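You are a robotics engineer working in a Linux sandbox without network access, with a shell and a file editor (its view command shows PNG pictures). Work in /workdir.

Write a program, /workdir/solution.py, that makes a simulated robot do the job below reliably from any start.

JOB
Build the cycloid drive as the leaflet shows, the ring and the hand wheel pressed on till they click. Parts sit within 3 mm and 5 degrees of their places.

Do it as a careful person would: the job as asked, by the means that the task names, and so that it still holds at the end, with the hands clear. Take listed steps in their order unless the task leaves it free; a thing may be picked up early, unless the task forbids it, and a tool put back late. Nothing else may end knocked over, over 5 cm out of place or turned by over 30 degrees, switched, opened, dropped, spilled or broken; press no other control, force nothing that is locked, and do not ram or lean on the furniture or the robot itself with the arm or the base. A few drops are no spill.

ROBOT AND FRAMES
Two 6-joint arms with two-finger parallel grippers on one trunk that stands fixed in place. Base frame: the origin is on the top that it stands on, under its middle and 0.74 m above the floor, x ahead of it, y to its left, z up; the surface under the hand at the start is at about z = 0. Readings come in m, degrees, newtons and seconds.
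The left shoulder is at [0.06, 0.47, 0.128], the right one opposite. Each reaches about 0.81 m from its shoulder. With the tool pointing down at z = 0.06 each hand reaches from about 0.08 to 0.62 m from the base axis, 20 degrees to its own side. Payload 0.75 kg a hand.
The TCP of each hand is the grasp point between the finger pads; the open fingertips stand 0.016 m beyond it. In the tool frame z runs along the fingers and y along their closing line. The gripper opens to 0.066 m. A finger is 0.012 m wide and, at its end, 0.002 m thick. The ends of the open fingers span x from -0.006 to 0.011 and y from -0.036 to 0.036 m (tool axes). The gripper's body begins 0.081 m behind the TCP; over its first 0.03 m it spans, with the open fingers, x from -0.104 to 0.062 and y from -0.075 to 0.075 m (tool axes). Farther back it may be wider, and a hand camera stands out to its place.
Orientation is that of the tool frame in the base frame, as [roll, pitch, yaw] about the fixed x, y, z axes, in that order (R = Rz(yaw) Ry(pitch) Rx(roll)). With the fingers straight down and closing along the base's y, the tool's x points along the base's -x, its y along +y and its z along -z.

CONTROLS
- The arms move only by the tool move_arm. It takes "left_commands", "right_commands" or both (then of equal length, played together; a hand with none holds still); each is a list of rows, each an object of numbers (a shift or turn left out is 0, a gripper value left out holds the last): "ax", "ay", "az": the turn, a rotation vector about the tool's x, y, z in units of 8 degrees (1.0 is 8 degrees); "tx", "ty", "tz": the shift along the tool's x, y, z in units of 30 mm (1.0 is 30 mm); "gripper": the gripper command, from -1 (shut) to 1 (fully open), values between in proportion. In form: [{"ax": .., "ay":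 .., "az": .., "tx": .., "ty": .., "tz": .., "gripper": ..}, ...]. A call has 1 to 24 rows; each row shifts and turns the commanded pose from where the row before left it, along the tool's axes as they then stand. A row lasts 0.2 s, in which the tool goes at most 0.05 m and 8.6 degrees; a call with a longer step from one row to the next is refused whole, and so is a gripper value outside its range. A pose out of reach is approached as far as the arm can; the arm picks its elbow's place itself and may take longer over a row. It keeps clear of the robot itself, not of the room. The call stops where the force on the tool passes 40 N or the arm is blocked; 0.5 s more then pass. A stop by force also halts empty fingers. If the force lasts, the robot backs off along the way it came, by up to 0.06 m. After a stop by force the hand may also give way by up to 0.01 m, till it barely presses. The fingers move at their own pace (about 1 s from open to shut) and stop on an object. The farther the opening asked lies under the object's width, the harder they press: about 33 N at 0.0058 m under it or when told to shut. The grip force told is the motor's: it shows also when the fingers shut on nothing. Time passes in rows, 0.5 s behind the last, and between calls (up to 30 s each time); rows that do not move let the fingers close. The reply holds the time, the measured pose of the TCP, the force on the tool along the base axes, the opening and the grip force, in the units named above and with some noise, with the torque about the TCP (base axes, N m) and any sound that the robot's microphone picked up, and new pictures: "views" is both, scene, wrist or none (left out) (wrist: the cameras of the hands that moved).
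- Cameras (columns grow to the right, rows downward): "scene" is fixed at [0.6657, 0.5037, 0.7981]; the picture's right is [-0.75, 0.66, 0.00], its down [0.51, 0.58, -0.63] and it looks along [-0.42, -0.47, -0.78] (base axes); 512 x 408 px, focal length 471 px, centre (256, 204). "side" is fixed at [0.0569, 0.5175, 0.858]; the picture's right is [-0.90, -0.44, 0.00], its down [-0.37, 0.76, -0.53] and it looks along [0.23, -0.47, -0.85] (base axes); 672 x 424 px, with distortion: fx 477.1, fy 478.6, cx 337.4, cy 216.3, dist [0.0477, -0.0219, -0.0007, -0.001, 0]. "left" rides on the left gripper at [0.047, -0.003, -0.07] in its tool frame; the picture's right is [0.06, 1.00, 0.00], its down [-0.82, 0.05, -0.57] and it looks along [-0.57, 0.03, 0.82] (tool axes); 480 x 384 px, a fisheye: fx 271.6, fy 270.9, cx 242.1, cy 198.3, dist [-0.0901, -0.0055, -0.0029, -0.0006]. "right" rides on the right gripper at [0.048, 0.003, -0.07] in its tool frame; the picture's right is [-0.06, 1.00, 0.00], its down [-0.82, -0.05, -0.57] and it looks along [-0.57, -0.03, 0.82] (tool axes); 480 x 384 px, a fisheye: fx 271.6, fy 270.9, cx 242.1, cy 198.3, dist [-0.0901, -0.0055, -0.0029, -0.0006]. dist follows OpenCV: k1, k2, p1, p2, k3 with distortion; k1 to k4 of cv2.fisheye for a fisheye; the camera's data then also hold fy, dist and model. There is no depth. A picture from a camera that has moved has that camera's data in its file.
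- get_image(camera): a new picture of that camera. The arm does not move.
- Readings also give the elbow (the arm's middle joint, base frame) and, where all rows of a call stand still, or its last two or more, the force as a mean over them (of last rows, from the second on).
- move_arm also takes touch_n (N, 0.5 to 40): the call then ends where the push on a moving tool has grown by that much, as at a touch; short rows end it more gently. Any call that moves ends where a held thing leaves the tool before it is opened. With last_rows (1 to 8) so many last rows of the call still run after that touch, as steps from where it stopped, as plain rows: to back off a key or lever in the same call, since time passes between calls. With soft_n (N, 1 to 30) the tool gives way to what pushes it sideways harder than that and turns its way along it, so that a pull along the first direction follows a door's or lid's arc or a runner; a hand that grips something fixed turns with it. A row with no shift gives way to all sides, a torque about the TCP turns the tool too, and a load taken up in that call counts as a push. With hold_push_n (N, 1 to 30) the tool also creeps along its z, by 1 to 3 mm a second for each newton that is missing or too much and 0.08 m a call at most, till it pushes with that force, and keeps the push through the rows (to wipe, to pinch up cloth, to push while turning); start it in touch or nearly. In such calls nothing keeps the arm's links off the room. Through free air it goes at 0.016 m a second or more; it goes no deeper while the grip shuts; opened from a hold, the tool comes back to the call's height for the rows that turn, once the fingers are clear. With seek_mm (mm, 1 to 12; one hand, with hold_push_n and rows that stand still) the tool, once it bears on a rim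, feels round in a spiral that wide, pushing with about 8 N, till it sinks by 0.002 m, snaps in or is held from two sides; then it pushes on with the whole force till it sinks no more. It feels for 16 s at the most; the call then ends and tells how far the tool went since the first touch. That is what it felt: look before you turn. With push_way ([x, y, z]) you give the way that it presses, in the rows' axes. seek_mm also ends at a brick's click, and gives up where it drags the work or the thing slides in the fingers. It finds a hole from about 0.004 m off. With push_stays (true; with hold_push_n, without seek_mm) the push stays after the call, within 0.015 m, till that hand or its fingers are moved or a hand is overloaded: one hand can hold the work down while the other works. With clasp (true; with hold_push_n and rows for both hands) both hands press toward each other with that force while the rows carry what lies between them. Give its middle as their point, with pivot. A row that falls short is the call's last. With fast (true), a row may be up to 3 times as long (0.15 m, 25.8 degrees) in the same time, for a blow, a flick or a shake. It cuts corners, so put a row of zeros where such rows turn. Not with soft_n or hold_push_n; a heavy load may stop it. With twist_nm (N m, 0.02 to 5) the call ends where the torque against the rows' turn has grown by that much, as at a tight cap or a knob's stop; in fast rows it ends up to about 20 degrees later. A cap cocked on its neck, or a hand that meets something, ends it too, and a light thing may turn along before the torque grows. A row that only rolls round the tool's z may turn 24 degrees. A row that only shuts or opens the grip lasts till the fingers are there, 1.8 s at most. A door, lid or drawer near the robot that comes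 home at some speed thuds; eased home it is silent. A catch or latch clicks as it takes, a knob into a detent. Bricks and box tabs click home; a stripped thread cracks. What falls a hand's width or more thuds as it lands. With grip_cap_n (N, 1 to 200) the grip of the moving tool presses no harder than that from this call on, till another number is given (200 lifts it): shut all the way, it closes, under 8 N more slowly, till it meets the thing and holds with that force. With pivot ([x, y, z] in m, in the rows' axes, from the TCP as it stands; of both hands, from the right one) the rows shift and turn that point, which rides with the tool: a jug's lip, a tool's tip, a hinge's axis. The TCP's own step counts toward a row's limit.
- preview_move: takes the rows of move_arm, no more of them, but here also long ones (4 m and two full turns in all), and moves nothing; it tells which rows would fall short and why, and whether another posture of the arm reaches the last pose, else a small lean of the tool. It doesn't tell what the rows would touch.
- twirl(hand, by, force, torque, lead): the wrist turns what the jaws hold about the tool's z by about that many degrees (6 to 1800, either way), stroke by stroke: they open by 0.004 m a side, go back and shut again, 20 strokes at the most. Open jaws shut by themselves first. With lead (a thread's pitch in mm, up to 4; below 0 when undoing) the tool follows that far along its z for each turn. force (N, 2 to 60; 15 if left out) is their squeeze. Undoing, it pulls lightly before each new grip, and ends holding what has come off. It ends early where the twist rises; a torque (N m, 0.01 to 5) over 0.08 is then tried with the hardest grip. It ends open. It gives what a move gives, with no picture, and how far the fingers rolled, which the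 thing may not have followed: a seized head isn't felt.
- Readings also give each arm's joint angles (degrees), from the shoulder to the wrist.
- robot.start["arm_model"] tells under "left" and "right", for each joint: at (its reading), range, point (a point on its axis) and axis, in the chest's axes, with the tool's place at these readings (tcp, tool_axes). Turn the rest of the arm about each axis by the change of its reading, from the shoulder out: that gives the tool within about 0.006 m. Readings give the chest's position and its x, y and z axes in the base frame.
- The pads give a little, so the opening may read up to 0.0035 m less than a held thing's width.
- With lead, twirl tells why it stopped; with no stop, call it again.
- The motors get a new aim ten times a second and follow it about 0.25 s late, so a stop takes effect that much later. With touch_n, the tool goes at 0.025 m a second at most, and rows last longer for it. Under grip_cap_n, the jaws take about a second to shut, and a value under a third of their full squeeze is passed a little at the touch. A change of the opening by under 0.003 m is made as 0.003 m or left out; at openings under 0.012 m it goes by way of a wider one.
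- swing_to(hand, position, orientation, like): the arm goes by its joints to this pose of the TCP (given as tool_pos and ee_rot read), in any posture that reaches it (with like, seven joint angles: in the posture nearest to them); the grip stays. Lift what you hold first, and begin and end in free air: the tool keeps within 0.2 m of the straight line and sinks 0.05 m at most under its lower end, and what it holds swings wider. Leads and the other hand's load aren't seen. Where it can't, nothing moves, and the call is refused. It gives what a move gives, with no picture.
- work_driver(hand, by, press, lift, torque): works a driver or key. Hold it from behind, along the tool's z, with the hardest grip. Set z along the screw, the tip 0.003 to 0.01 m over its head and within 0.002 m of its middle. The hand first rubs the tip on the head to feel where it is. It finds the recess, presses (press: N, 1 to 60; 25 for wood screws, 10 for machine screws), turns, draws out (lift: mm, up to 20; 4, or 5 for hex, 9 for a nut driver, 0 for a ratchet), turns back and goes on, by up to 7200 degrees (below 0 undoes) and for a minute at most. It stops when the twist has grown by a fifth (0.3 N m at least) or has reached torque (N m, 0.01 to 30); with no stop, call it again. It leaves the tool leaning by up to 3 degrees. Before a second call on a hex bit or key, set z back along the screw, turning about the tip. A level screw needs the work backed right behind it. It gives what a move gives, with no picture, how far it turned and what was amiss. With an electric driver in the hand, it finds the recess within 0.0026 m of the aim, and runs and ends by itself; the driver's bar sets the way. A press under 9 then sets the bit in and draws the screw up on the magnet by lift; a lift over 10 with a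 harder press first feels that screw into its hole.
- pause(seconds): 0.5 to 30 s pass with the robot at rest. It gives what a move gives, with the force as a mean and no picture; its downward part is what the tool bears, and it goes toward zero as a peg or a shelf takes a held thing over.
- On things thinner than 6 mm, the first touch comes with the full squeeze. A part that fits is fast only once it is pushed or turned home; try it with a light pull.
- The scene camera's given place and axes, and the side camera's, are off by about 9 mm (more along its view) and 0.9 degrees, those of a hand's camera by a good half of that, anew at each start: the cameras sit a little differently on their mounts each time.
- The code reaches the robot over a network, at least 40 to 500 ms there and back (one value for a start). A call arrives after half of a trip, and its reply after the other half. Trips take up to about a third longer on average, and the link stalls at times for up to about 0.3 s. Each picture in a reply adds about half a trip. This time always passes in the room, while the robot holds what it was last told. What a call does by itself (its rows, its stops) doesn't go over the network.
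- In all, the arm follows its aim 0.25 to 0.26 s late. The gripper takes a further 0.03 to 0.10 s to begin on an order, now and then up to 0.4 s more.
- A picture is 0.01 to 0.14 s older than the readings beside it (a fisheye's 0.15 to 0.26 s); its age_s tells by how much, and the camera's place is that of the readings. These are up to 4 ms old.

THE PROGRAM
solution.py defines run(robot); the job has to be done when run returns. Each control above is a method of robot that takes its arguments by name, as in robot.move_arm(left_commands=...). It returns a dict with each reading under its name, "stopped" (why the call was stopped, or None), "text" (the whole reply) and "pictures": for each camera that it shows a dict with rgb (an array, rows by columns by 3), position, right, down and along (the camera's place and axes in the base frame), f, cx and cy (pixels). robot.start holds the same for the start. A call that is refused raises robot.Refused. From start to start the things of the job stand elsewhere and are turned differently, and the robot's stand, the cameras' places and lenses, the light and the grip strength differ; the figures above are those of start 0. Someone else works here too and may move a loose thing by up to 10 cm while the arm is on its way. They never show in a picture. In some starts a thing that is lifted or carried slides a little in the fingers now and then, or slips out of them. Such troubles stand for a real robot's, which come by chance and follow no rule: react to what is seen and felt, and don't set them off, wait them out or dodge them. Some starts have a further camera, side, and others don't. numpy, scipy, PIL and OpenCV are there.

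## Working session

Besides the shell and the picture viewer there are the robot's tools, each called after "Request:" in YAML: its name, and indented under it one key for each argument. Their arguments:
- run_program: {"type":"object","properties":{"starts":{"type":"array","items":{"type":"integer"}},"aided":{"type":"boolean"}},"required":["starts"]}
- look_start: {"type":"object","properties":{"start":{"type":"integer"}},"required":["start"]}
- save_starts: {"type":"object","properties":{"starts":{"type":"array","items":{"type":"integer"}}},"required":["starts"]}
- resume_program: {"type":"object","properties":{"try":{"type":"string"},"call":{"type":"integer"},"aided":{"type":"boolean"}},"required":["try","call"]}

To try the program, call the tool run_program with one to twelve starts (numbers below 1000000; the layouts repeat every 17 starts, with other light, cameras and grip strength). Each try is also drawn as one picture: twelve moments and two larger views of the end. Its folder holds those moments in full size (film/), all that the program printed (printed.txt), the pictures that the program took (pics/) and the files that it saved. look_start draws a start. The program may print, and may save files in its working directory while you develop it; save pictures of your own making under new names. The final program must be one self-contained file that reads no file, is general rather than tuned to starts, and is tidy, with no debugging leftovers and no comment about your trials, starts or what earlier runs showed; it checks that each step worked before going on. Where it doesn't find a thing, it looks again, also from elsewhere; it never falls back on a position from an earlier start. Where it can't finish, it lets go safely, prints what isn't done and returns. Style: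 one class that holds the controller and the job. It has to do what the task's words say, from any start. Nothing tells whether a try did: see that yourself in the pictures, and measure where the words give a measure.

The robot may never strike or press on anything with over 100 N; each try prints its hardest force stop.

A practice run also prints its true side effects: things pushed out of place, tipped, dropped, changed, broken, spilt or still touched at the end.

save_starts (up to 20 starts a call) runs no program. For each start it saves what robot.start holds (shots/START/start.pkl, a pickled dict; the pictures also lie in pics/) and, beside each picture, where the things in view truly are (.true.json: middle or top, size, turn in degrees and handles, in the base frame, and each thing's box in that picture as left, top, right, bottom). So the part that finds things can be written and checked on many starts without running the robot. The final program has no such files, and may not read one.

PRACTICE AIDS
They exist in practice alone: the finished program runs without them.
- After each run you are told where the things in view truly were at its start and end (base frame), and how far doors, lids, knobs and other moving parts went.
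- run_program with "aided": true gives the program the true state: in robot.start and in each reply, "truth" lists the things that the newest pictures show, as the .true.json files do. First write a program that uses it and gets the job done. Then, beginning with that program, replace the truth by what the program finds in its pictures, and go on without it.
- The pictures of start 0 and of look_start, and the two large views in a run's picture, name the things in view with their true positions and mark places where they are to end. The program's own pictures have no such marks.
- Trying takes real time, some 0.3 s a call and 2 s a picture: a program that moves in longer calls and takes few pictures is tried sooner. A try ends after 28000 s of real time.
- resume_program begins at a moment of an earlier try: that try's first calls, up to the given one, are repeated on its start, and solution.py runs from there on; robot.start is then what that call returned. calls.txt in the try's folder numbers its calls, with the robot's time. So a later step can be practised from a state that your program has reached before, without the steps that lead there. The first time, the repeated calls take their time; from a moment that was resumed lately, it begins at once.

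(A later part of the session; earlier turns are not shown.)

View /workdir/dev/g.png

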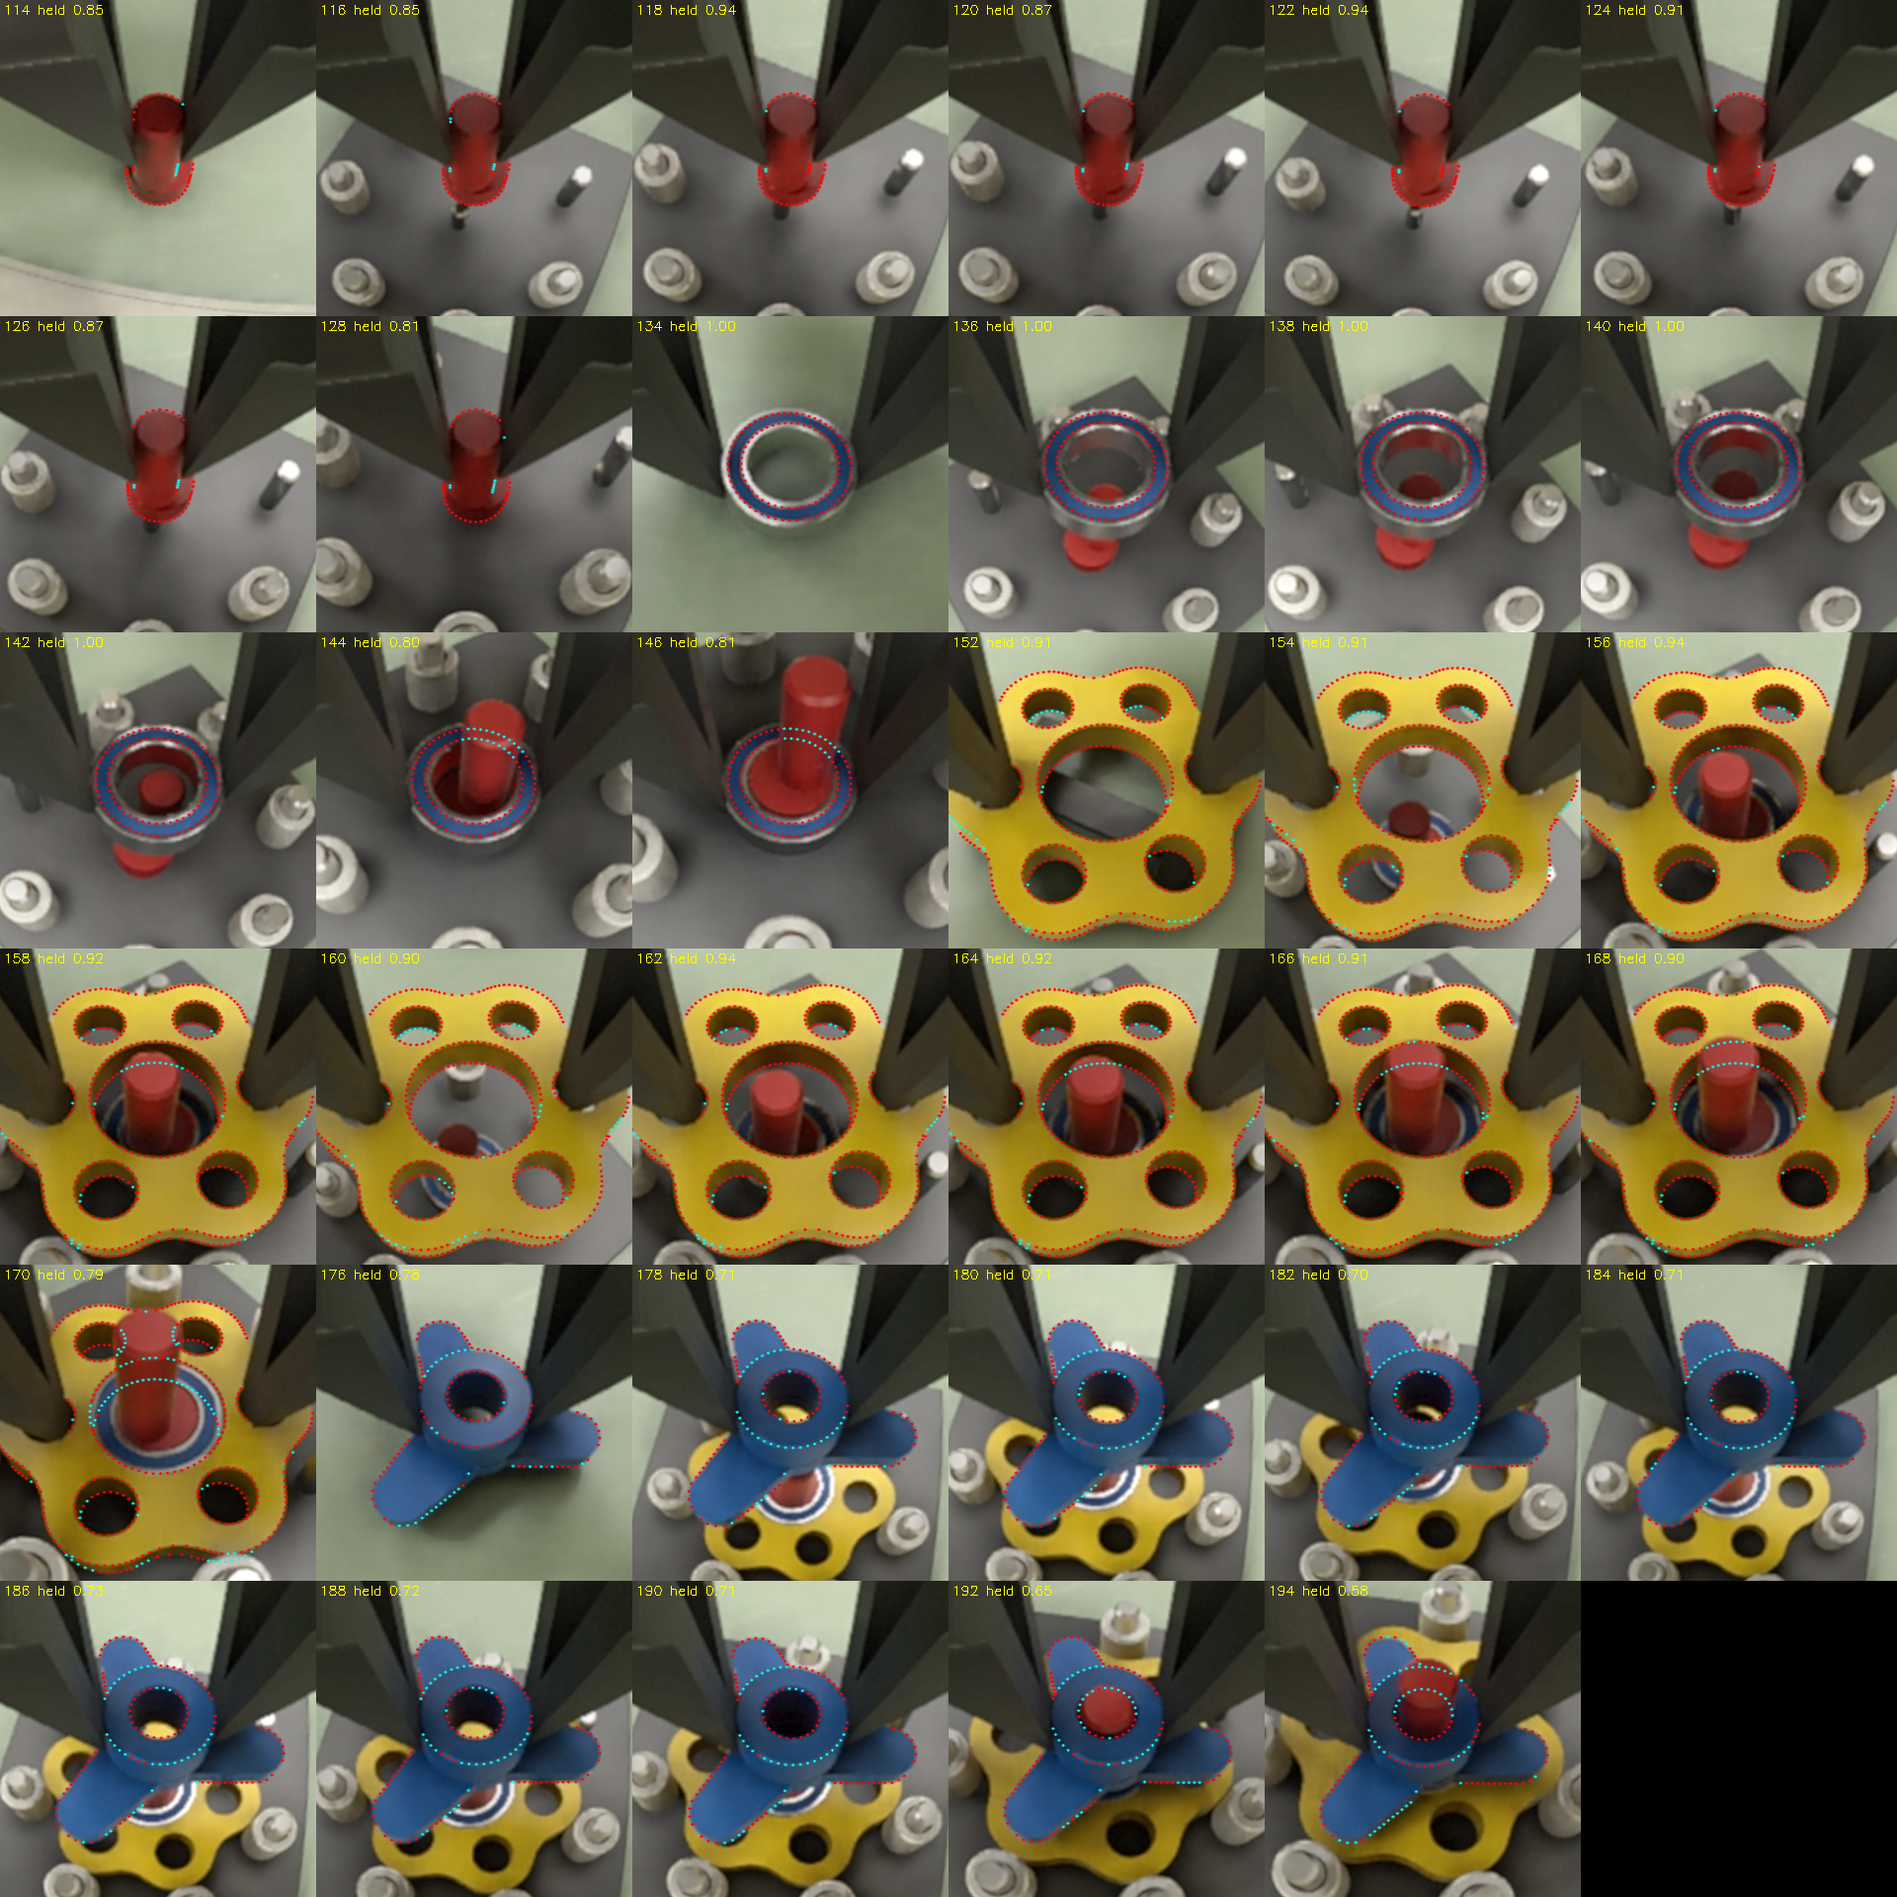

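```bash
cd /workdir; ls; ls dev; wc -l dev/*.py; cat dev/p1_tools.py
```

```text
dev
pics
runs
shots
solution.py
start0
base0.py
basefits.pkl
basefits2.pkl
basefits3.pkl
build.py
colours.py
e1.py
e2.py
errmodel.py
fitbase.py
fitbase2.py
fitbase3.py
fitfinger.py
fitshape.py
g.png
grid.py
hooks.py
kin0.py
lg.sh
lib.py
m0.png
m1.png
mont.py
mv.py
p1_tools.py
p2_parts.py
p3_class.py
p4_job.py
plot.py
sf.py
showlog.py
survey.py
survey.txt
t1.py
t2.py
vis0.py
    47 dev/base0.py
     6 dev/build.py
    26 dev/colours.py
    11 dev/e1.py
    16 dev/e2.py
    36 dev/errmodel.py
    34 dev/fitbase.py
    33 dev/fitbase2.py
    18 dev/fitbase3.py
    47 dev/fitfinger.py
    52 dev/fitshape.py
     8 dev/grid.py
    72 dev/hooks.py
    22 dev/kin0.py
    26 dev/lib.py
    11 dev/mont.py
     8 dev/mv.py
   402 dev/p1_tools.py
   234 dev/p2_parts.py
   427 dev/p3_class.py
   147 dev/p4_job.py
    13 dev/plot.py
    10 dev/sf.py
    13 dev/showlog.py
    11 dev/survey.py
    14 dev/t1.py
    18 dev/t2.py
   107 dev/vis0.py
  1869 total
"""Builds the cycloid drive with two soft arms, guided by the cameras on the hands.

The joint readings are off by degrees, so each arm is first calibrated from pictures of its
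own fingers and of the drive's base. Every part is then found by its colour, measured by its
edges on the table and again in the hand, lowered into place and looked at once more.
Lengths are in metres and angles in radians; only the shapes are drawn in millimetres.
"""
from itertools import product
from types import SimpleNamespace as Record

import cv2
import numpy as np
from scipy.spatial import ConvexHull
from scipy.spatial.transform import Rotation

MM = 1e-3
DEG = np.pi / 180
TURN = 2 * np.pi
HANDS = ('left', 'right')


# ---------------------------------------------------------------- poses

def pose(shift=(0, 0, 0), turn=(0, 0, 0)):
    T = np.eye(4)
    T[:3, :3] = cv2.Rodrigues(np.array(turn, float))[0]
    T[:3, 3] = shift
    return T


def flat(x=0., y=0., yaw=0., z=0.):
    return pose((x, y, z), (0, 0, yaw))


def raised(T, height):
    return pose((0, 0, height)) @ T


def inv(T):
    back = np.eye(4)
    back[:3, :3] = T[:3, :3].T
    back[:3, 3] = -T[:3, :3].T @ T[:3, 3]
    return back


def twist(x):
    return pose(x[:3], x[3:6])


def untwist(T):
    return np.r_[T[:3, 3], Rotation.from_matrix(T[:3, :3]).as_rotvec()]


def carry(T, points):
    return np.asarray(points) @ T[:3, :3].T + T[:3, 3]


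def yaw_of(T):
    return np.arctan2(T[1, 0], T[0, 0])


def tilt_of(T):
    return np.arccos(min(T[2, 2], 1.))


def wrap(angle, period=TURN):
    return (angle + period / 2) % period - period / 2


def apart(A, B):
    return np.linalg.norm(A[:2, 3] - B[:2, 3])


def spread(level, height, tilt, yaw):
    """Covariance of a pose from its standard deviations in millimetres and degrees."""
    return np.diag(np.square([level * MM, level * MM, height * MM, tilt * DEG, tilt * DEG, yaw * DEG]))


# ---------------------------------------------------------------- arms

SHOULDER = {'left': np.array([0.06, 0.47, 0.128]), 'right': np.array([0.06, -0.47, 0.128])}
UPPER_ARM, FOREARM, HAND = np.array([0.05955, 0, 0.3]), 0.3, 0.19975
JOINT_LOW = np.array([-150, -70, 30, -80, 12, -166]) * DEG
JOINT_HIGH = np.array([150, 66, 170, 80, 120, 166]) * DEG
REACH = 0.592                       # longest distance from shoulder to wrist that is used
DEAD_BAND = np.array([0.2, 1.0, 0.55, 0.12, 0.2, 0.12]) * DEG
DOWN = pose(turn=(0, np.pi, 0))
FULL_GAP = 0.066
TIP = np.array([0.0048, 0, 0.016])  # middle of the fingertips in the tool frame


def about_z(a):
    c, s = np.cos(a), np.sin(a)
    return np.array([[c, -s, 0], [s, c, 0], [0, 0, 1]])


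def about_y(a):
    c, s = np.cos(a), np.sin(a)
    return np.array([[c, 0, s], [0, 1, 0], [-s, 0, c]])


def chain(hand, q):
    """Pose of the tool, and for each joint its axis and a point on it."""
    waist = about_z(q[0])
    upper = waist @ about_y(q[1])
    fore = upper @ about_y(q[2])
    rolled = fore @ about_z(q[3])
    bent = rolled @ about_y(q[4])
    shoulder = SHOULDER[hand]
    elbow = shoulder + upper @ UPPER_ARM
    wrist = elbow + fore[:, 2] * FOREARM
    T = np.eye(4)
    T[:3, :3] = bent @ about_z(q[5])
    T[:3, 3] = wrist + bent[:, 2] * HAND
    axes = np.array([waist[:, 2], waist[:, 1], waist[:, 1], fore[:, 2], rolled[:, 1], bent[:, 2]])
    return T, axes, np.array([shoulder, shoulder, elbow, wrist, wrist, wrist])


def wrist_of(hand, T):
    return T[:3, 3] - T[:3, 2] * HAND - SHOULDER[hand]


def joints_for(hand, T):
    wrist, upper = wrist_of(hand, T), np.linalg.norm(UPPER_ARM)
    crook = np.arctan2(UPPER_ARM[0], UPPER_ARM[2])
    bend = np.arccos(np.clip((wrist @ wrist - upper ** 2 - FOREARM ** 2) / (2 * upper * FOREARM), -1, 1))
    waist = np.arctan2(wrist[1], wrist[0])
    lean = (np.arctan2(np.hypot(wrist[0], wrist[1]), wrist[2]) - crook
            - np.arctan2(FOREARM * np.sin(bend), upper + FOREARM * np.cos(bend)))
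    M = (about_z(waist) @ about_y(lean + bend + crook)).T @ T[:3, :3]
    return np.array([waist, lean, bend + crook, np.arctan2(M[1, 2], M[0, 2]),
                     np.arccos(np.clip(M[2, 2], -1, 1)), np.arctan2(M[2, 1], -M[2, 0])])


def joint_effects(hand, q, point):
    """Shift of a point and turn of the tool per unit of each joint, as a 6 x 6 matrix."""
    _, axes, pivots = chain(hand, q)
    return np.vstack([np.cross(axes, point - pivots).T, axes.T])


def misreading(hand, q):
    """Maps an arm's 12 error terms (6 offsets, 6 for sag under its weight) to joint errors."""
    T, axes, pivots = chain(hand, q)
    levers = ((1, pivots[3] - pivots[1]), (2, pivots[3] - pivots[2]), (3, 0.1 * T[:3, 2]),
              (4, 0.1 * T[:3, 2]), (3, 0.1 * T[:3, 0]), (4, 0.1 * T[:3, 0]))
    sag = np.zeros((6, 6))
    for i, (joint, lever) in enumerate(levers):
        sag[joint, i] = axes[joint, 1] * lever[0] - axes[joint, 0] * lever[1]
    return np.hstack([np.eye(6), sag])


def read_pose(reply, hand):
    turn = Rotation.from_euler('xyz', reply[hand + '_ee_rot'], degrees=True)
    return pose(reply[hand + '_tool_pos'], turn.as_rotvec())


def row_between(A, B):
    step = untwist(inv(A) @ B) / np.repeat([30 * MM, 8 * DEG], 3)
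    return dict(zip(('tx', 'ty', 'tz', 'ax', 'ay', 'az'), map(float, step)))


# ---------------------------------------------------------------- cameras

def view_of(picture):
    T = pose(picture['position'])
    T[:3, :3] = Rotation.from_matrix(np.array([picture['right'], picture['down'], picture['along']]).T).as_matrix()
    return Record(rgb=picture['rgb'].astype(np.float32), T=T, hand=None, colours=None,
                  f=np.array([picture['f'], picture.get('fy', picture['f'])]),
                  c=np.array([picture['cx'], picture['cy']]),
                  dist=np.array(picture.get('dist', np.zeros(5))), fisheye=picture.get('model') == 'fisheye')


def project(view, P):
    """Pixels of points given in the camera's frame."""
    k = view.dist
    if view.fisheye:
        r = np.maximum(np.hypot(P[..., 0], P[..., 1]), 1e-9)
        angle = np.minimum(np.arctan2(r, P[..., 2]), 1.3)
        s = angle * angle
        xy = P[..., :2] * (angle * (1 + s * (k[0] + s * (k[1] + s * (k[2] + s * k[3])))) / r)[..., None]
    else:
        xy = P[..., :2] / np.maximum(P[..., 2:], 1e-3)
        x, y = xy[..., 0], xy[..., 1]
        s = np.minimum(x * x + y * y, 1.)
        gain = 1 + s * (k[0] + s * (k[1] + s * k[4]))
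        xy = np.stack([x * gain + 2 * k[2] * x * y + k[3] * (s + 2 * x * x),
                       y * gain + k[2] * (s + 2 * y * y) + 2 * k[3] * x * y], -1)
    return xy * view.f + view.c


def in_picture(view, uv):
    inside = (uv > 3).all(-1) & (uv < np.array(view.rgb.shape[1::-1]) - 4).all(-1)
    return inside & (np.linalg.norm(uv - view.c, axis=-1) < 0.9 * view.f[0]) if view.fisheye else inside


def sample(image, uv, how=cv2.INTER_LINEAR):
    uv = np.asarray(uv, np.float32)
    return cv2.remap(image, uv[..., 0], uv[..., 1], how, borderMode=cv2.BORDER_REPLICATE)


def behind(planes, points, eye):
    """Which points a convex solid, given by its planes, hides from the eye."""
    at_point = points @ planes[:, :3].T + planes[:, 3]
    change = planes[:, :3] @ eye + planes[:, 3] - at_point
    crossing = -at_point / np.where(abs(change) < 1e-12, 1e-12, change)
    enters = np.where(change < 0, crossing, 0).max(-1).clip(0)
    leaves = np.where(change >= 0, crossing, 1).min(-1).clip(None, 1)
    return enters < leaves


# ---------------------------------------------------------------- shapes

# Weights of red, green and blue that make a thing brighter than what lies round it.
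LIGHT, DARK, WHITE = (.33, .34, .33), (-.33, -.34, -.33), (.5, -.2, .6)
RED, YELLOW, BLUE, GREEN = (.7, -.5, -.2), (.5, .2, -.7), (-.6, -.1, .7), (-.45, .9, -.45)


def circle(radius, x=0., y=0.):
    angles = np.linspace(0, TURN, int(np.clip(radius * 4, 16, 120)), endpoint=False)
    return np.c_[x + radius * np.cos(angles), y + radius * np.sin(angles)]


def round_of(count, radius, start=0.):
    return [(radius * np.cos(a), radius * np.sin(a)) for a in start + np.arange(count) * TURN / count]


def polygon(corners, step=3.):
    corners = np.array(corners, float)
    return np.vstack([np.linspace(a, b, max(1, int(np.linalg.norm(b - a) / step)), endpoint=False)
                      for a, b in zip(corners, np.roll(corners, -1, 0))])


def cycloid(pins, radius, roller, throw):
    t = np.linspace(0, TURN, 150, endpoint=False)
    lean = np.arctan2(np.sin((1 - pins) * t), radius / (throw * pins) - np.cos((1 - pins) * t))
    rim = radius * np.exp(1j * t) - roller * np.exp(1j * (t + lean)) - throw * np.exp(1j * pins * t)
    return np.c_[rim.real, rim.imag]


def knob(lobes, radius, depth):
    t = np.linspace(0, TURN, 12 * lobes, endpoint=False)
    return (radius + depth * np.cos(lobes * t))[:, None] * np.c_[np.cos(t), np.sin(t)]


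def spoke(angle, length, root, tip):
    """An arm that tapers from the half width root, 12 mm out, to a round end of radius tip."""
    side = np.linspace(12 - 1j * root, length - 1j * tip, 10, endpoint=False)
    rim = np.r_[side, length + tip * np.exp(1j * np.linspace(-np.pi / 2, np.pi / 2, 11)), side[::-1].conj()]
    rim = rim * np.exp(1j * angle)
    return np.c_[rim.real, rim.imag]


def prism(loops, foot, top, hue=None, edges='tcbv'):
    """An upright solid from an outline and its holes. Of its edges those named are looked for:
    t the top's far rim, c its near rim as a crease, s the same by hue, b the foot's near rim, v the sides."""
    loops = [loops[0]] + [loop[::-1] for loop in loops[1:]]
    corner = loops[0].min(0) - 1
    plan = np.zeros(np.ceil((loops[0].max(0) + 1 - corner) * 5).astype(int)[::-1] + 1, np.uint8)
    cv2.fillPoly(plan, [np.round((loop - corner) * 80).astype(np.int32) for loop in loops], 1, shift=4)
    along = np.vstack([np.roll(loop, -1, 0) - np.roll(loop, 1, 0) for loop in loops])
    along /= np.linalg.norm(along, axis=1)[:, None]
    zero = np.zeros(len(along))
    return Record(points=np.c_[np.vstack(loops) * MM, zero], along=np.c_[along, zero],
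                  out=np.c_[along[:, 1], -along[:, 0], zero], rim=len(loops[0]), foot=foot * MM, top=top * MM,
                  plan=plan, corner=corner * MM, hue=hue, edges=edges if hue else '')


def covers(solid, xy):
    ij = np.round((xy - solid.corner) * 5000).astype(int)
    rows, columns = solid.plan.shape
    return solid.plan[ij[..., 1].clip(0, rows - 1), ij[..., 0].clip(0, columns - 1)] > 0


def hidden(shape, points, eye):
    """Which points the shape hides from an eye above it."""
    hit = np.zeros(len(points), bool)
    way = (eye - points)[:, :2] / np.maximum(eye[2] - points[:, 2:], 1e-3)
    for solid in shape:
        low = np.maximum(points[:, 2:] + 0.3 * MM, solid.foot)
        rise = low + np.linspace(0, 1, 12) * (solid.top - low) - points[:, 2:]
        hit |= covers(solid, points[:, None, :2] + rise[..., None] * way[:, None]).any(1) & (low[:, 0] < solid.top)
    return hit


def edges_of(shape, eye):
    """The shape's edges as the eye sees them: rows of point, direction, outward way and hue."""
    rows, up = [], np.array([0, 0, 1.])
    for solid in shape:
        facing = ((eye - solid.points) * solid.out).sum(1)
        for edge, chosen, z, hue in (('t', facing <= 0, solid.top, solid.hue), ('c', facing > 0, solid.top, LIGHT),
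                                     ('s', facing > 0, solid.top, solid.hue), ('b', facing > 0, solid.foot, solid.hue)):
            if edge in solid.edges:
                rows.append(np.c_[solid.points + z * up, solid.along, solid.out, np.tile(hue, (len(facing), 1))][chosen])
        if 'v' in solid.edges:
            here, then = facing[:solid.rim], np.roll(facing[:solid.rim], -1)
            for i in np.nonzero(here * then < 0)[0]:
                share = here[i] / (here[i] - then[i])
                point = (1 - share) * solid.points[i] + share * solid.points[(i + 1) % solid.rim]
                rows += [np.r_[point + z * up, up, solid.out[i], solid.hue][None]
                         for z in np.arange(solid.foot + 1.5 * MM, solid.top - MM, 1.5 * MM)]
    rows = np.vstack(rows)
    return rows[~hidden(shape, rows[:, :3] + 0.4 * MM * rows[:, 6:9], eye)]


def finger_edges(gap):
    """The outline of both fingers in the tool frame, in rows like those of edges_of."""
    lines = (((-0.12, 0, 16), (-16.7, 4.54, -30), (-1, -1, 0), np.linspace(0.04, 1, 24)),
             ((9.73, 1.74, 16), (16.5, 16.45, -18), (1, 1, 1), np.linspace(0.04, 1, 24)),
             ((9.73, 0, 16), (-0.12, 0, 16), (0, -1, 1), np.linspace(0.15, 0.85, 6)))
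    rows = []
    for side, (start, end, out, shares) in product((-1, 1), lines):
        mirror, way = np.array([1, side, 1]), np.subtract(end, start)
        rows += [np.r_[((start + share * way) * MM + [0, gap / 2 - 0.09 * MM, 0]) * mirror,
                       way / np.linalg.norm(way) * mirror, out * mirror, DARK] for share in shares]
    return np.array(rows)


# One finger as two convex solids, with y counted outward from the face of its tip.
FINGER = [np.array(corners) * MM for corners in (
    [(-0.6, -0.3, 16.4), (10.2, -0.3, 16.4), (-0.6, 2.3, 16.4), (10.2, 2.3, 16.4), (17.5, 3, -18), (17.5, 17.5, -18),
     (-13, 17.5, -18), (-31, 7.5, -66), (-31, 34, -66), (17.5, 7.5, -66), (17.5, 34, -66)],
    [(x, y, z) for x in (-10, 18) for y, z in ((12, -18), (17.5, -18), (60, -52), (60, -81), (12, -81))])]
FINGER_PLANES = [np.unique(ConvexHull(corners).equations.round(7), axis=0) for corners in FINGER]


def behind_fingers(points, eye, gap):
    """Which points, given like the eye in the tool frame, the fingers hide."""
    hit = np.zeros(points.shape[:-1], bool)
    for side, planes in product((-1, 1), FINGER_PLANES):
        mirror, shift = np.array([1, side, 1]), np.array([0, gap / 2, 0])
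        hit |= behind(planes, points * mirror - shift, eye * mirror - shift)
    return hit


# ---------------------------------------------------------------- fitting a shape to a picture

def find_edges(view, edges, T, span):
    """For each edge point: where the picture has it, the direction across it and its contrast."""
    P, along, out, hue = np.hsplit(edges, 4)
    uv = project(view, carry(T, P))
    along = project(view, carry(T, P + 1e-4 * along)) - uv
    along /= np.linalg.norm(along, axis=1)[:, None] + 1e-12
    across = np.c_[along[:, 1], -along[:, 0]]
    across *= np.sign(((project(view, carry(T, P + 1e-4 * out)) - uv) * across).sum(1))[:, None]
    per_pixel = 2 if span < 6 else 1
    offsets = np.arange(-span - 2, span + 2.01, 1 / per_pixel)
    line = uv[:, None] + offsets[:, None] * across[:, None]
    profile = sum(sample(view.rgb, line + k * along[:, None], cv2.INTER_CUBIC) for k in (-1, 0, 1)) / 3
    profile = (profile * hue[:, None]).sum(2)
    slope = (profile[:, :-2 * per_pixel] - profile[:, 2 * per_pixel:]) / 2
    before, middle, after = slope[:, :-2], slope[:, 1:-1], slope[:, 2:]
    offsets = offsets[per_pixel + 1:-per_pixel - 1]
    peaks = np.where((middle >= before) & (middle > after), middle, 0)
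    best = np.arange(len(P)), (peaks * np.exp(-0.5 * (offsets / span) ** 2)).argmax(1)
    fraction = 0.5 * (before - after)[best] / np.minimum((before - 2 * middle + after)[best], -1e-6)
    return uv + across * (offsets[best[1]] + fraction.clip(-1, 1) / per_pixel)[:, None], across, peaks[best]


def fit_pose(view, outline, guess, covariance, spans):
    """Fits a thing's pose in the camera's frame to the edges that outline(pose) gives.

    Besides the pose it returns the share of edges found and what the picture alone says:
    a twist x of that pose costs |root @ x + rest|^2. A seventh unknown takes up blur's bias."""
    prior = np.zeros((7, 7))
    prior[:6, :6], prior[6, 6] = np.linalg.inv(covariance), 1 / 0.25 ** 2
    T, bias = guess, 0.
    for span in spans:
        edges = outline(T)
        if len(edges) < 14:
            return None
        found, across, contrast = find_edges(view, edges, T, span)
        scale = max(0.45, span / 5)
        for _ in range(4):
            P = carry(T, edges[:, :3])
            uv = project(view, P)
            miss = ((uv - found) * across).sum(1) + bias
            pull = np.stack([((project(view, P + 1e-5 * axis) - uv) * across).sum(1) / 1e-5 for axis in T[:3, :3].T], 1)
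            J = np.c_[pull, np.cross(edges[:, :3], pull), np.ones(len(P))]
            weight = (contrast > 3) * contrast / (contrast + 6) / (1 + (miss / scale) ** 2) / (1.3 * scale) ** 2
            H, g = J.T @ (weight[:, None] * J), J.T @ (weight * miss)
            step = -np.linalg.solve(H + prior, g + prior @ np.r_[untwist(inv(guess) @ T), bias])
            T, bias = T @ twist(step), bias + step[6]
    g = g + H @ step
    share = H[:6, 6] / (H[6, 6] + prior[6, 6])
    values, vectors = np.linalg.eigh(H[:6, :6] - np.outer(share, H[6, :6]))
    values = np.sqrt(values.clip(1e-3))
    good = (contrast > 3) & (abs(miss) < 1)
    return Record(T=T, edges=edges, good=good, share=good.mean(), root=values[:, None] * vectors.T,
                  rest=vectors.T @ (g[:6] - share * (g[6] + prior[6, 6] * bias)) / values)


def edge_scores(view, edges, T, shifts, blur):
    """How well the edges suit the picture under each of the shifts, given in the thing's frame."""
    _, across, _ = find_edges(view, edges, T, 1)
    image = cv2.GaussianBlur(view.rgb, (0, 0), blur)
    uv = project(view, carry(T, edges[:, :3] + shifts[:, None]))
    step = sample(image, uv - 1.5 * blur * across) - sample(image, uv + 1.5 * blur * across)
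    return np.tanh((step * edges[:, 9:]).sum(2) / 25).mean(1)


def lattice(*axes):
    return np.stack(np.meshgrid(*axes, indexing='ij'), -1).reshape(-1, len(axes))
```

```bash
cd /workdir; cat dev/p2_parts.py
```

```text
# ---------------------------------------------------------------- the parts

PINS = round_of(7, 45)
PLATE, PIN_TOP, THROW = 10, 36, 3.5


def pin(radius, top, x=0., y=0.):
    return [prism([circle(radius - 0.07, x, y)], top - 1.3, top - 0.3, LIGHT, 'tc'),
            prism([circle(radius, x, y)], PLATE, top - 1.3, DARK, 'b')]


def ramp(value, low, high):
    return ((value - low) / (high - low)).clip(0, 1)


# Colour tests on the logarithms of red/green, blue/green and brightness, relative to the table.
def is_dark(red, blue, light):
    return ramp(-light, 0.2, 0.4) * ramp(red + blue, -0.04, 0.08) * ramp(-abs(red - blue), -0.4, -0.25)


def is_white(red, blue, light):
    return ramp(red + blue, 0.02, 0.16) * ramp(light, -0.2, 0.05) * ramp(-abs(red - blue), -0.3, -0.2)


def is_red(red, blue, light):
    return ramp(red, 0.4, 0.7) * ramp(blue, -0.6, -0.4)


def is_yellow(red, blue, light):
    return ramp(-blue, 0.4, 0.7) * ramp(red, -0.1, 0.1)


def is_green(red, blue, light):
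    return ramp(-red, 0.15, 0.35) * ramp(-blue, 0.1, 0.3)


def is_blue(red, blue, light):
    return ramp(blue - red, 0.5, 0.9)


def is_bluish(red, blue, light):
    return ramp(blue - red, 0.08, 0.35) * ramp(blue, 0.05, 0.2)


def holds(point, turns, start=0.):
    return [(*point, start + i * TURN / turns) for i in range(turns)]


# shape: in the part's own frame, whose origin lies under its axis (held: the shape to look for in
# the hand); period: the turn after which it looks the same (0: any); bands: height of its middle,
# radii where its colour is and where it is not; lies: its foot's height when found; holds: places
# of the fingertips and turns of the hand; width: the gap of the fingers that hold it; play: by how
# much more they open to pass over it; seat: x and z of its place on the base; gates: the heights
# of its foot at which it has to thread onto something, each with its x there.
KINDS = {kind.name: kind for kind in (
    Record(name='base', period=TURN, radius=88, height=PIN_TOP, lies=0, colour=is_dark, bands=(9, 0, 58, 90, 100),
           shape=[prism([polygon([(-62, -62), (62, -62), (62, 62), (-62, 62)])], 3.3, PLATE, DARK, 'tb')]
           + pin(2.5, 30) + [solid for x, y in PINS for solid in pin(3.5, PIN_TOP, x, y)]),
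    Record(name='roller', period=0, radius=8, height=18, lies=0, colour=is_white, bands=(16, 4, 8, 12, 18),
           shape=[prism([circle(7.88), circle(4.2)], 0, 17.8, WHITE, 'tc')],
           held=[prism([circle(7.88), circle(4.2)], 0.4, 17.8, WHITE, 'tcb')],
           holds=holds((0, 0, 7), 24), width=16, play=12, seat=(0, PLATE), gates=[(PIN_TOP, 0)]),
    Record(name='cam', period=TURN, radius=13, height=42, lies=0, colour=is_red, bands=(18, 0, 6, 26, 32),
           shape=[prism([circle(9.55, THROW)], 0.5, 10, RED, 'tbv'), prism([circle(6)], 10, 41.2, RED, 'tv')],
           holds=holds((0, 0, 27), 24), width=12, play=14, seat=(0, PLATE), gates=[(30, 0)]),
    Record(name='bearing', period=0, radius=16, height=10, lies=0, colour=is_bluish, bands=(10, 11, 15, 19, 25),
           shape=[prism([circle(16), circle(10)], 0, 9.6), prism([circle(14.5), circle(11.5)], 9.6, 10, BLUE, 'ts')],
           holds=holds((0, 0, 4), 24), width=32, play=10, seat=(THROW, PLATE), gates=[(52, 1), (20, THROW)]),
    Record(name='disc', period=TURN / 6, radius=40, height=10, lies=9, colour=is_yellow, bands=(17, 18, 34, 47, 55),
           shape=[prism([cycloid(7, 45, 8.35, THROW), circle(16.2)]
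                        + [circle(6.8, *at) for at in round_of(6, 26.5, 30 * DEG)], 0.4, 10, YELLOW, 'tcb')],
           holds=holds((0, 0, 5.5), 6), width=44, play=6, seat=(THROW, PLATE), gates=[(28, THROW), (20, THROW)]),
    Record(name='flange', period=TURN / 3, radius=33, height=27, lies=0, colour=is_blue, bands=(22, 7, 13, 40, 46),
           shape=[prism([circle(12.8), circle(6.5)], 14.6, 26.5, BLUE, 'tc')]
           + [prism([spoke(a * DEG, 26.5, 8.5, 6.5)], 8.5, 14.6, BLUE, 'tb') for a in (30, 150, 270)],
           holds=holds((0, 0, 18), 24), width=26, play=12, seat=(0, 12), gates=[(44, 0), (20, 0)]),
    Record(name='ring', period=TURN / 7, radius=54, height=6, lies=9, colour=is_green, bands=(14, 38, 52, 60, 67),
           shape=[prism([circle(53.9), circle(36.4)] + [circle(4.15, *at) for at in PINS], 0.3, 6, GREEN, 'tcb')],
           holds=[(x, y, -1, np.arctan2(y, x) + side * TURN / 4) for x, y in round_of(7, 45, TURN / 14) for side in (-1, 1)],
           width=17.5, play=10, seat=(0, 28), gates=[(PIN_TOP, 0)]),
    Record(name='wheel', period=TURN / 8, radius=20, height=18, lies=0, colour=is_dark, bands=(12, 0, 16, 27, 33),
           shape=[prism([knob(8, 18.8, 0.94)], 4, 16.8, DARK, 'tb')],
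           holds=holds((0, 0, 8), 8, TURN / 16), width=37, play=12, seat=(0, 39), gates=[(52, 0)]))}
BASE = KINDS['base']

# The leaflet's stand, seen from the middle of its front edge: width, depth, height, lean of its face.
LEAFLET = Record(width=0.42, depth=0.193, height=0.265, lean=0.55)
TABLE = np.array([[-0.14, -0.56], [0.62, 0.56]])    # the part of the table within reach


def behind_leaflet(points):
    """Signed distances of points, given in the leaflet's frame, from the five planes that bound it."""
    return points @ LEAFLET_PLANES[:, :3].T + LEAFLET_PLANES[:, 3]


LEAFLET_PLANES = np.array([np.array([-1, 0, LEAFLET.lean, 0]) / np.hypot(1, LEAFLET.lean), [1, 0, 0, -LEAFLET.depth],
                           [0, 1, 0, -LEAFLET.width / 2], [0, -1, 0, -LEAFLET.width / 2], [0, 0, 1, -LEAFLET.height]])

# Points on the bulk of a hand, and balls (x, y, z, radius) round the post between the arms.
HAND_BULK = np.vstack([lattice([-0.104, -0.05, 0, 0.062], [-0.075, 0, 0.075], [-0.081, -0.12]),
                       lattice([-0.14], [-0.03, 0.03], [-0.11, -0.16]), lattice([-0.04, 0.04], [-0.04, 0.04], [-0.2]),
                       [(0.06, 0, -0.06)]])
POST = np.array([(0, 0, 0.0, 0.046), (0, 0, 0.025, 0.046), (0, 0, 0.06, 0.04)]
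                + [(-0.45 * (z - 0.07), 0, z, 0.028) for z in np.arange(0.09, 0.5, 0.03)])


LEANS = np.array([0, 7, -7, 14, -14, 21, -21]) * DEG


def grasp(hold, lean):
    """The tool's pose in a part's frame, leaning about the closing line of the fingers."""
    x, y, z, yaw = hold
    return flat(x * MM, y * MM, yaw, z * MM) @ pose(turn=(0, lean, 0)) @ DOWN @ pose(-TIP)


def finger_points(gap):
    ridge = np.array([(0, 2, 16), (10, 2, 16), (-6, 9, 0), (13, 9, 0), (-13, 17, -18), (17, 17, -18),
                      (0, 35, -32), (0, 55, -48)]) * MM + [0, gap / 2, 0]
    return np.vstack([ridge, ridge * [1, -1, 1]])


# ---------------------------------------------------------------- finding things by colour

def colours_at(view, points):
    """Colour logarithms where the points (rows by columns) appear, and which of them are in sight."""
    if view.colours is None:
        image = np.log(cv2.GaussianBlur(view.rgb, (0, 0), 0.8) + 10)
        view.colours = np.dstack([image[..., 0] - image[..., 1], image[..., 2] - image[..., 1], image.mean(2)])
        top = lattice(np.arange(-0.05, 0.45, 0.01), np.arange(-0.4, 0.4, 0.01), [0])
        colours, seen = colours_at(view, top[None])
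        table = colours[:, seen].T
        if len(table) > 20:
            table = table[table[:, 2] >= np.percentile(table[:, 2], 30)]
            table = table[table[:, :2].sum(1) <= np.percentile(table[:, :2].sum(1), 70)]
            view.colours -= np.median(table, 0)
    P = carry(inv(view.T), points)
    uv = project(view, P)
    seen = in_picture(view, uv) & (P[..., 2] > 0.02)
    if view.hand:
        seen[seen] = ~behind_fingers(carry(view.mount, P[seen]), view.mount[:3, 3], view.gap - 2 * MM)
    return np.moveaxis(sample(view.colours, uv), -1, 0), seen


def spots(view, kind, area, leaflet=None):
    """Places within the area where the view has the kind's colour in its size: rows of score, x, y."""
    level, *radii = np.array(kind.bands) * MM
    step = max(1.5 * MM, radii[1] / 14)
    xs, ys = (np.arange(low - radii[3], high + radii[3], step) for low, high in area.T)
    points = lattice(xs, ys, [level]).reshape(len(xs), len(ys), 3)
    colours, seen = colours_at(view, points)
    eye = view.T[:3, 3]
    seen &= np.linalg.norm(points[..., :2] - eye[:2], axis=2) < 1.5 * eye[2]
    if leaflet is not None:
        seen[seen] = ~behind(LEAFLET_PLANES, carry(inv(leaflet), points[seen]), carry(inv(leaflet), eye))
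    grid = np.arange(-int(radii[3] / step), int(radii[3] / step) + 1) * step
    distance = np.hypot(grid[:, None], grid)
    match, score = (kind.colour(*colours) * seen).astype(np.float32), 0
    for sign, inner, outer, least in ((1, *radii[:2], 0.6), (-1, *radii[2:], 0.35)):
        band = ((distance >= inner) & (distance <= outer)).astype(np.float32)
        sums = [cv2.filter2D(image, -1, band / band.sum(), borderType=cv2.BORDER_CONSTANT)
                for image in (match, seen.astype(np.float32))]
        score = score + np.where(sums[1] > least, sign * sums[0] / sums[1].clip(least), -1)
    score = score.astype(np.float32)
    peaks = (score >= cv2.dilate(score, np.ones((len(grid) // 2 | 1,) * 2))) & (score > 0.35)
    found = []
    for row in sorted(np.c_[score[peaks], points[peaks][:, :2]], key=lambda row: -row[0]):
        if all(np.linalg.norm(row[1:] - other[1:]) > radii[2] for other in found):
            found.append(row)
    return found


def find_leaflet(views):
    """The pose of the leaflet's stand: where paper stands behind bare table in all the views."""
    half = LEAFLET.width / 2
    face = lattice([0], np.linspace(-half + 0.008, half - 0.008, 15), [0.008, 0.03, 0.07])
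    face[:, 0] = LEAFLET.lean * face[:, 2]
    bare = np.vstack([lattice([-0.008, -0.03], np.linspace(-half, half, 15), [0]),
                      lattice([0, 0.02], [-half - 0.05, -half - 0.012, half + 0.012, half + 0.05], [0])])
    best = np.array([0.45, 0, 0])
    for span in ((0.15, 0.2, 0.3), (0.024, 0.04, 0.08), (0.006, 0.01, 0.02)):
        tries = best + lattice(*(np.linspace(-s, s, n) for s, n in zip(span, (15, 11, 7))))
        points = np.stack([carry(flat(*at), np.vstack([face, bare])) for at in tries])
        score = 0
        for view in views:
            (red, blue, light), seen = colours_at(view, points)
            paper = np.tanh((red + blue - 0.08) / 0.04) * (abs(red + blue) < 0.3) * (light > -0.45) * seen
            score = score + paper[:, :len(face)].sum(1) - paper[:, len(face):].sum(1)
        best = tries[score.argmax()]
    return flat(*best)


def outline_in(view, shape, others=()):
    """Gives the shape's edges that the view shows at a pose; others, which may hide them, are
    (shape, pose, attached), with the pose in the shape's frame if attached, else in the camera's."""
    def outline(T):
        edges = edges_of(shape, inv(T)[:3, 3])
        P = carry(T, edges[:, :3] + 0.6 * MM * edges[:, 6:9])
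        keep = in_picture(view, project(view, P))
        if view.hand:
            keep &= ~behind_fingers(carry(view.mount, P), view.mount[:3, 3], view.gap)
        for other, where, attached in others:
            back = inv(T @ where if attached else where)
            keep &= ~hidden(other, carry(back, P), back[:3, 3])
        return edges[keep]
    return outline


def search(view, outline, guess, reach, turns):
    """The level shifts within reach and the turns of the guess whose edges suit the picture, best first."""
    shifts = lattice(*[np.linspace(-reach, reach, 13)] * 2, [0])
    blur = max(1, reach / 9 * view.f[0] / np.linalg.norm(guess[:3, 3]))
    found = []
    for turn in turns:
        T = guess @ flat(yaw=turn)
        edges = outline(T)
        if len(edges) >= 14:
            scores = edge_scores(view, edges, T, shifts, blur)
            found.append((scores.max(), T @ pose(shifts[scores.argmax()])))
    return [T for _, T in sorted(found, key=lambda entry: -entry[0])]


# ---------------------------------------------------------------- calibration

ARM_TERMS = 18      # 6 joint offsets, 6 terms of sag, 6 for the camera's mount
ARM_DOUBT = np.r_[np.array([1.5, 1.5, 1.5, 3, 3, 3]) * DEG, [0.04] * 6, [5 * MM] * 3, [0.45 * DEG] * 3]
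UNMODELLED = spread(0.4, 0.5, 0.2, 0.12)


def sighting(fit, doubt):
    """Weights and offset of a fit's residual, allowing for a further doubt about the pose."""
    soften = np.linalg.inv(np.linalg.cholesky(np.eye(6) + fit.root @ doubt @ fit.root.T))
    return Record(T=fit.T, root=soften @ fit.root, rest=soften @ fit.rest, settled=False)
```

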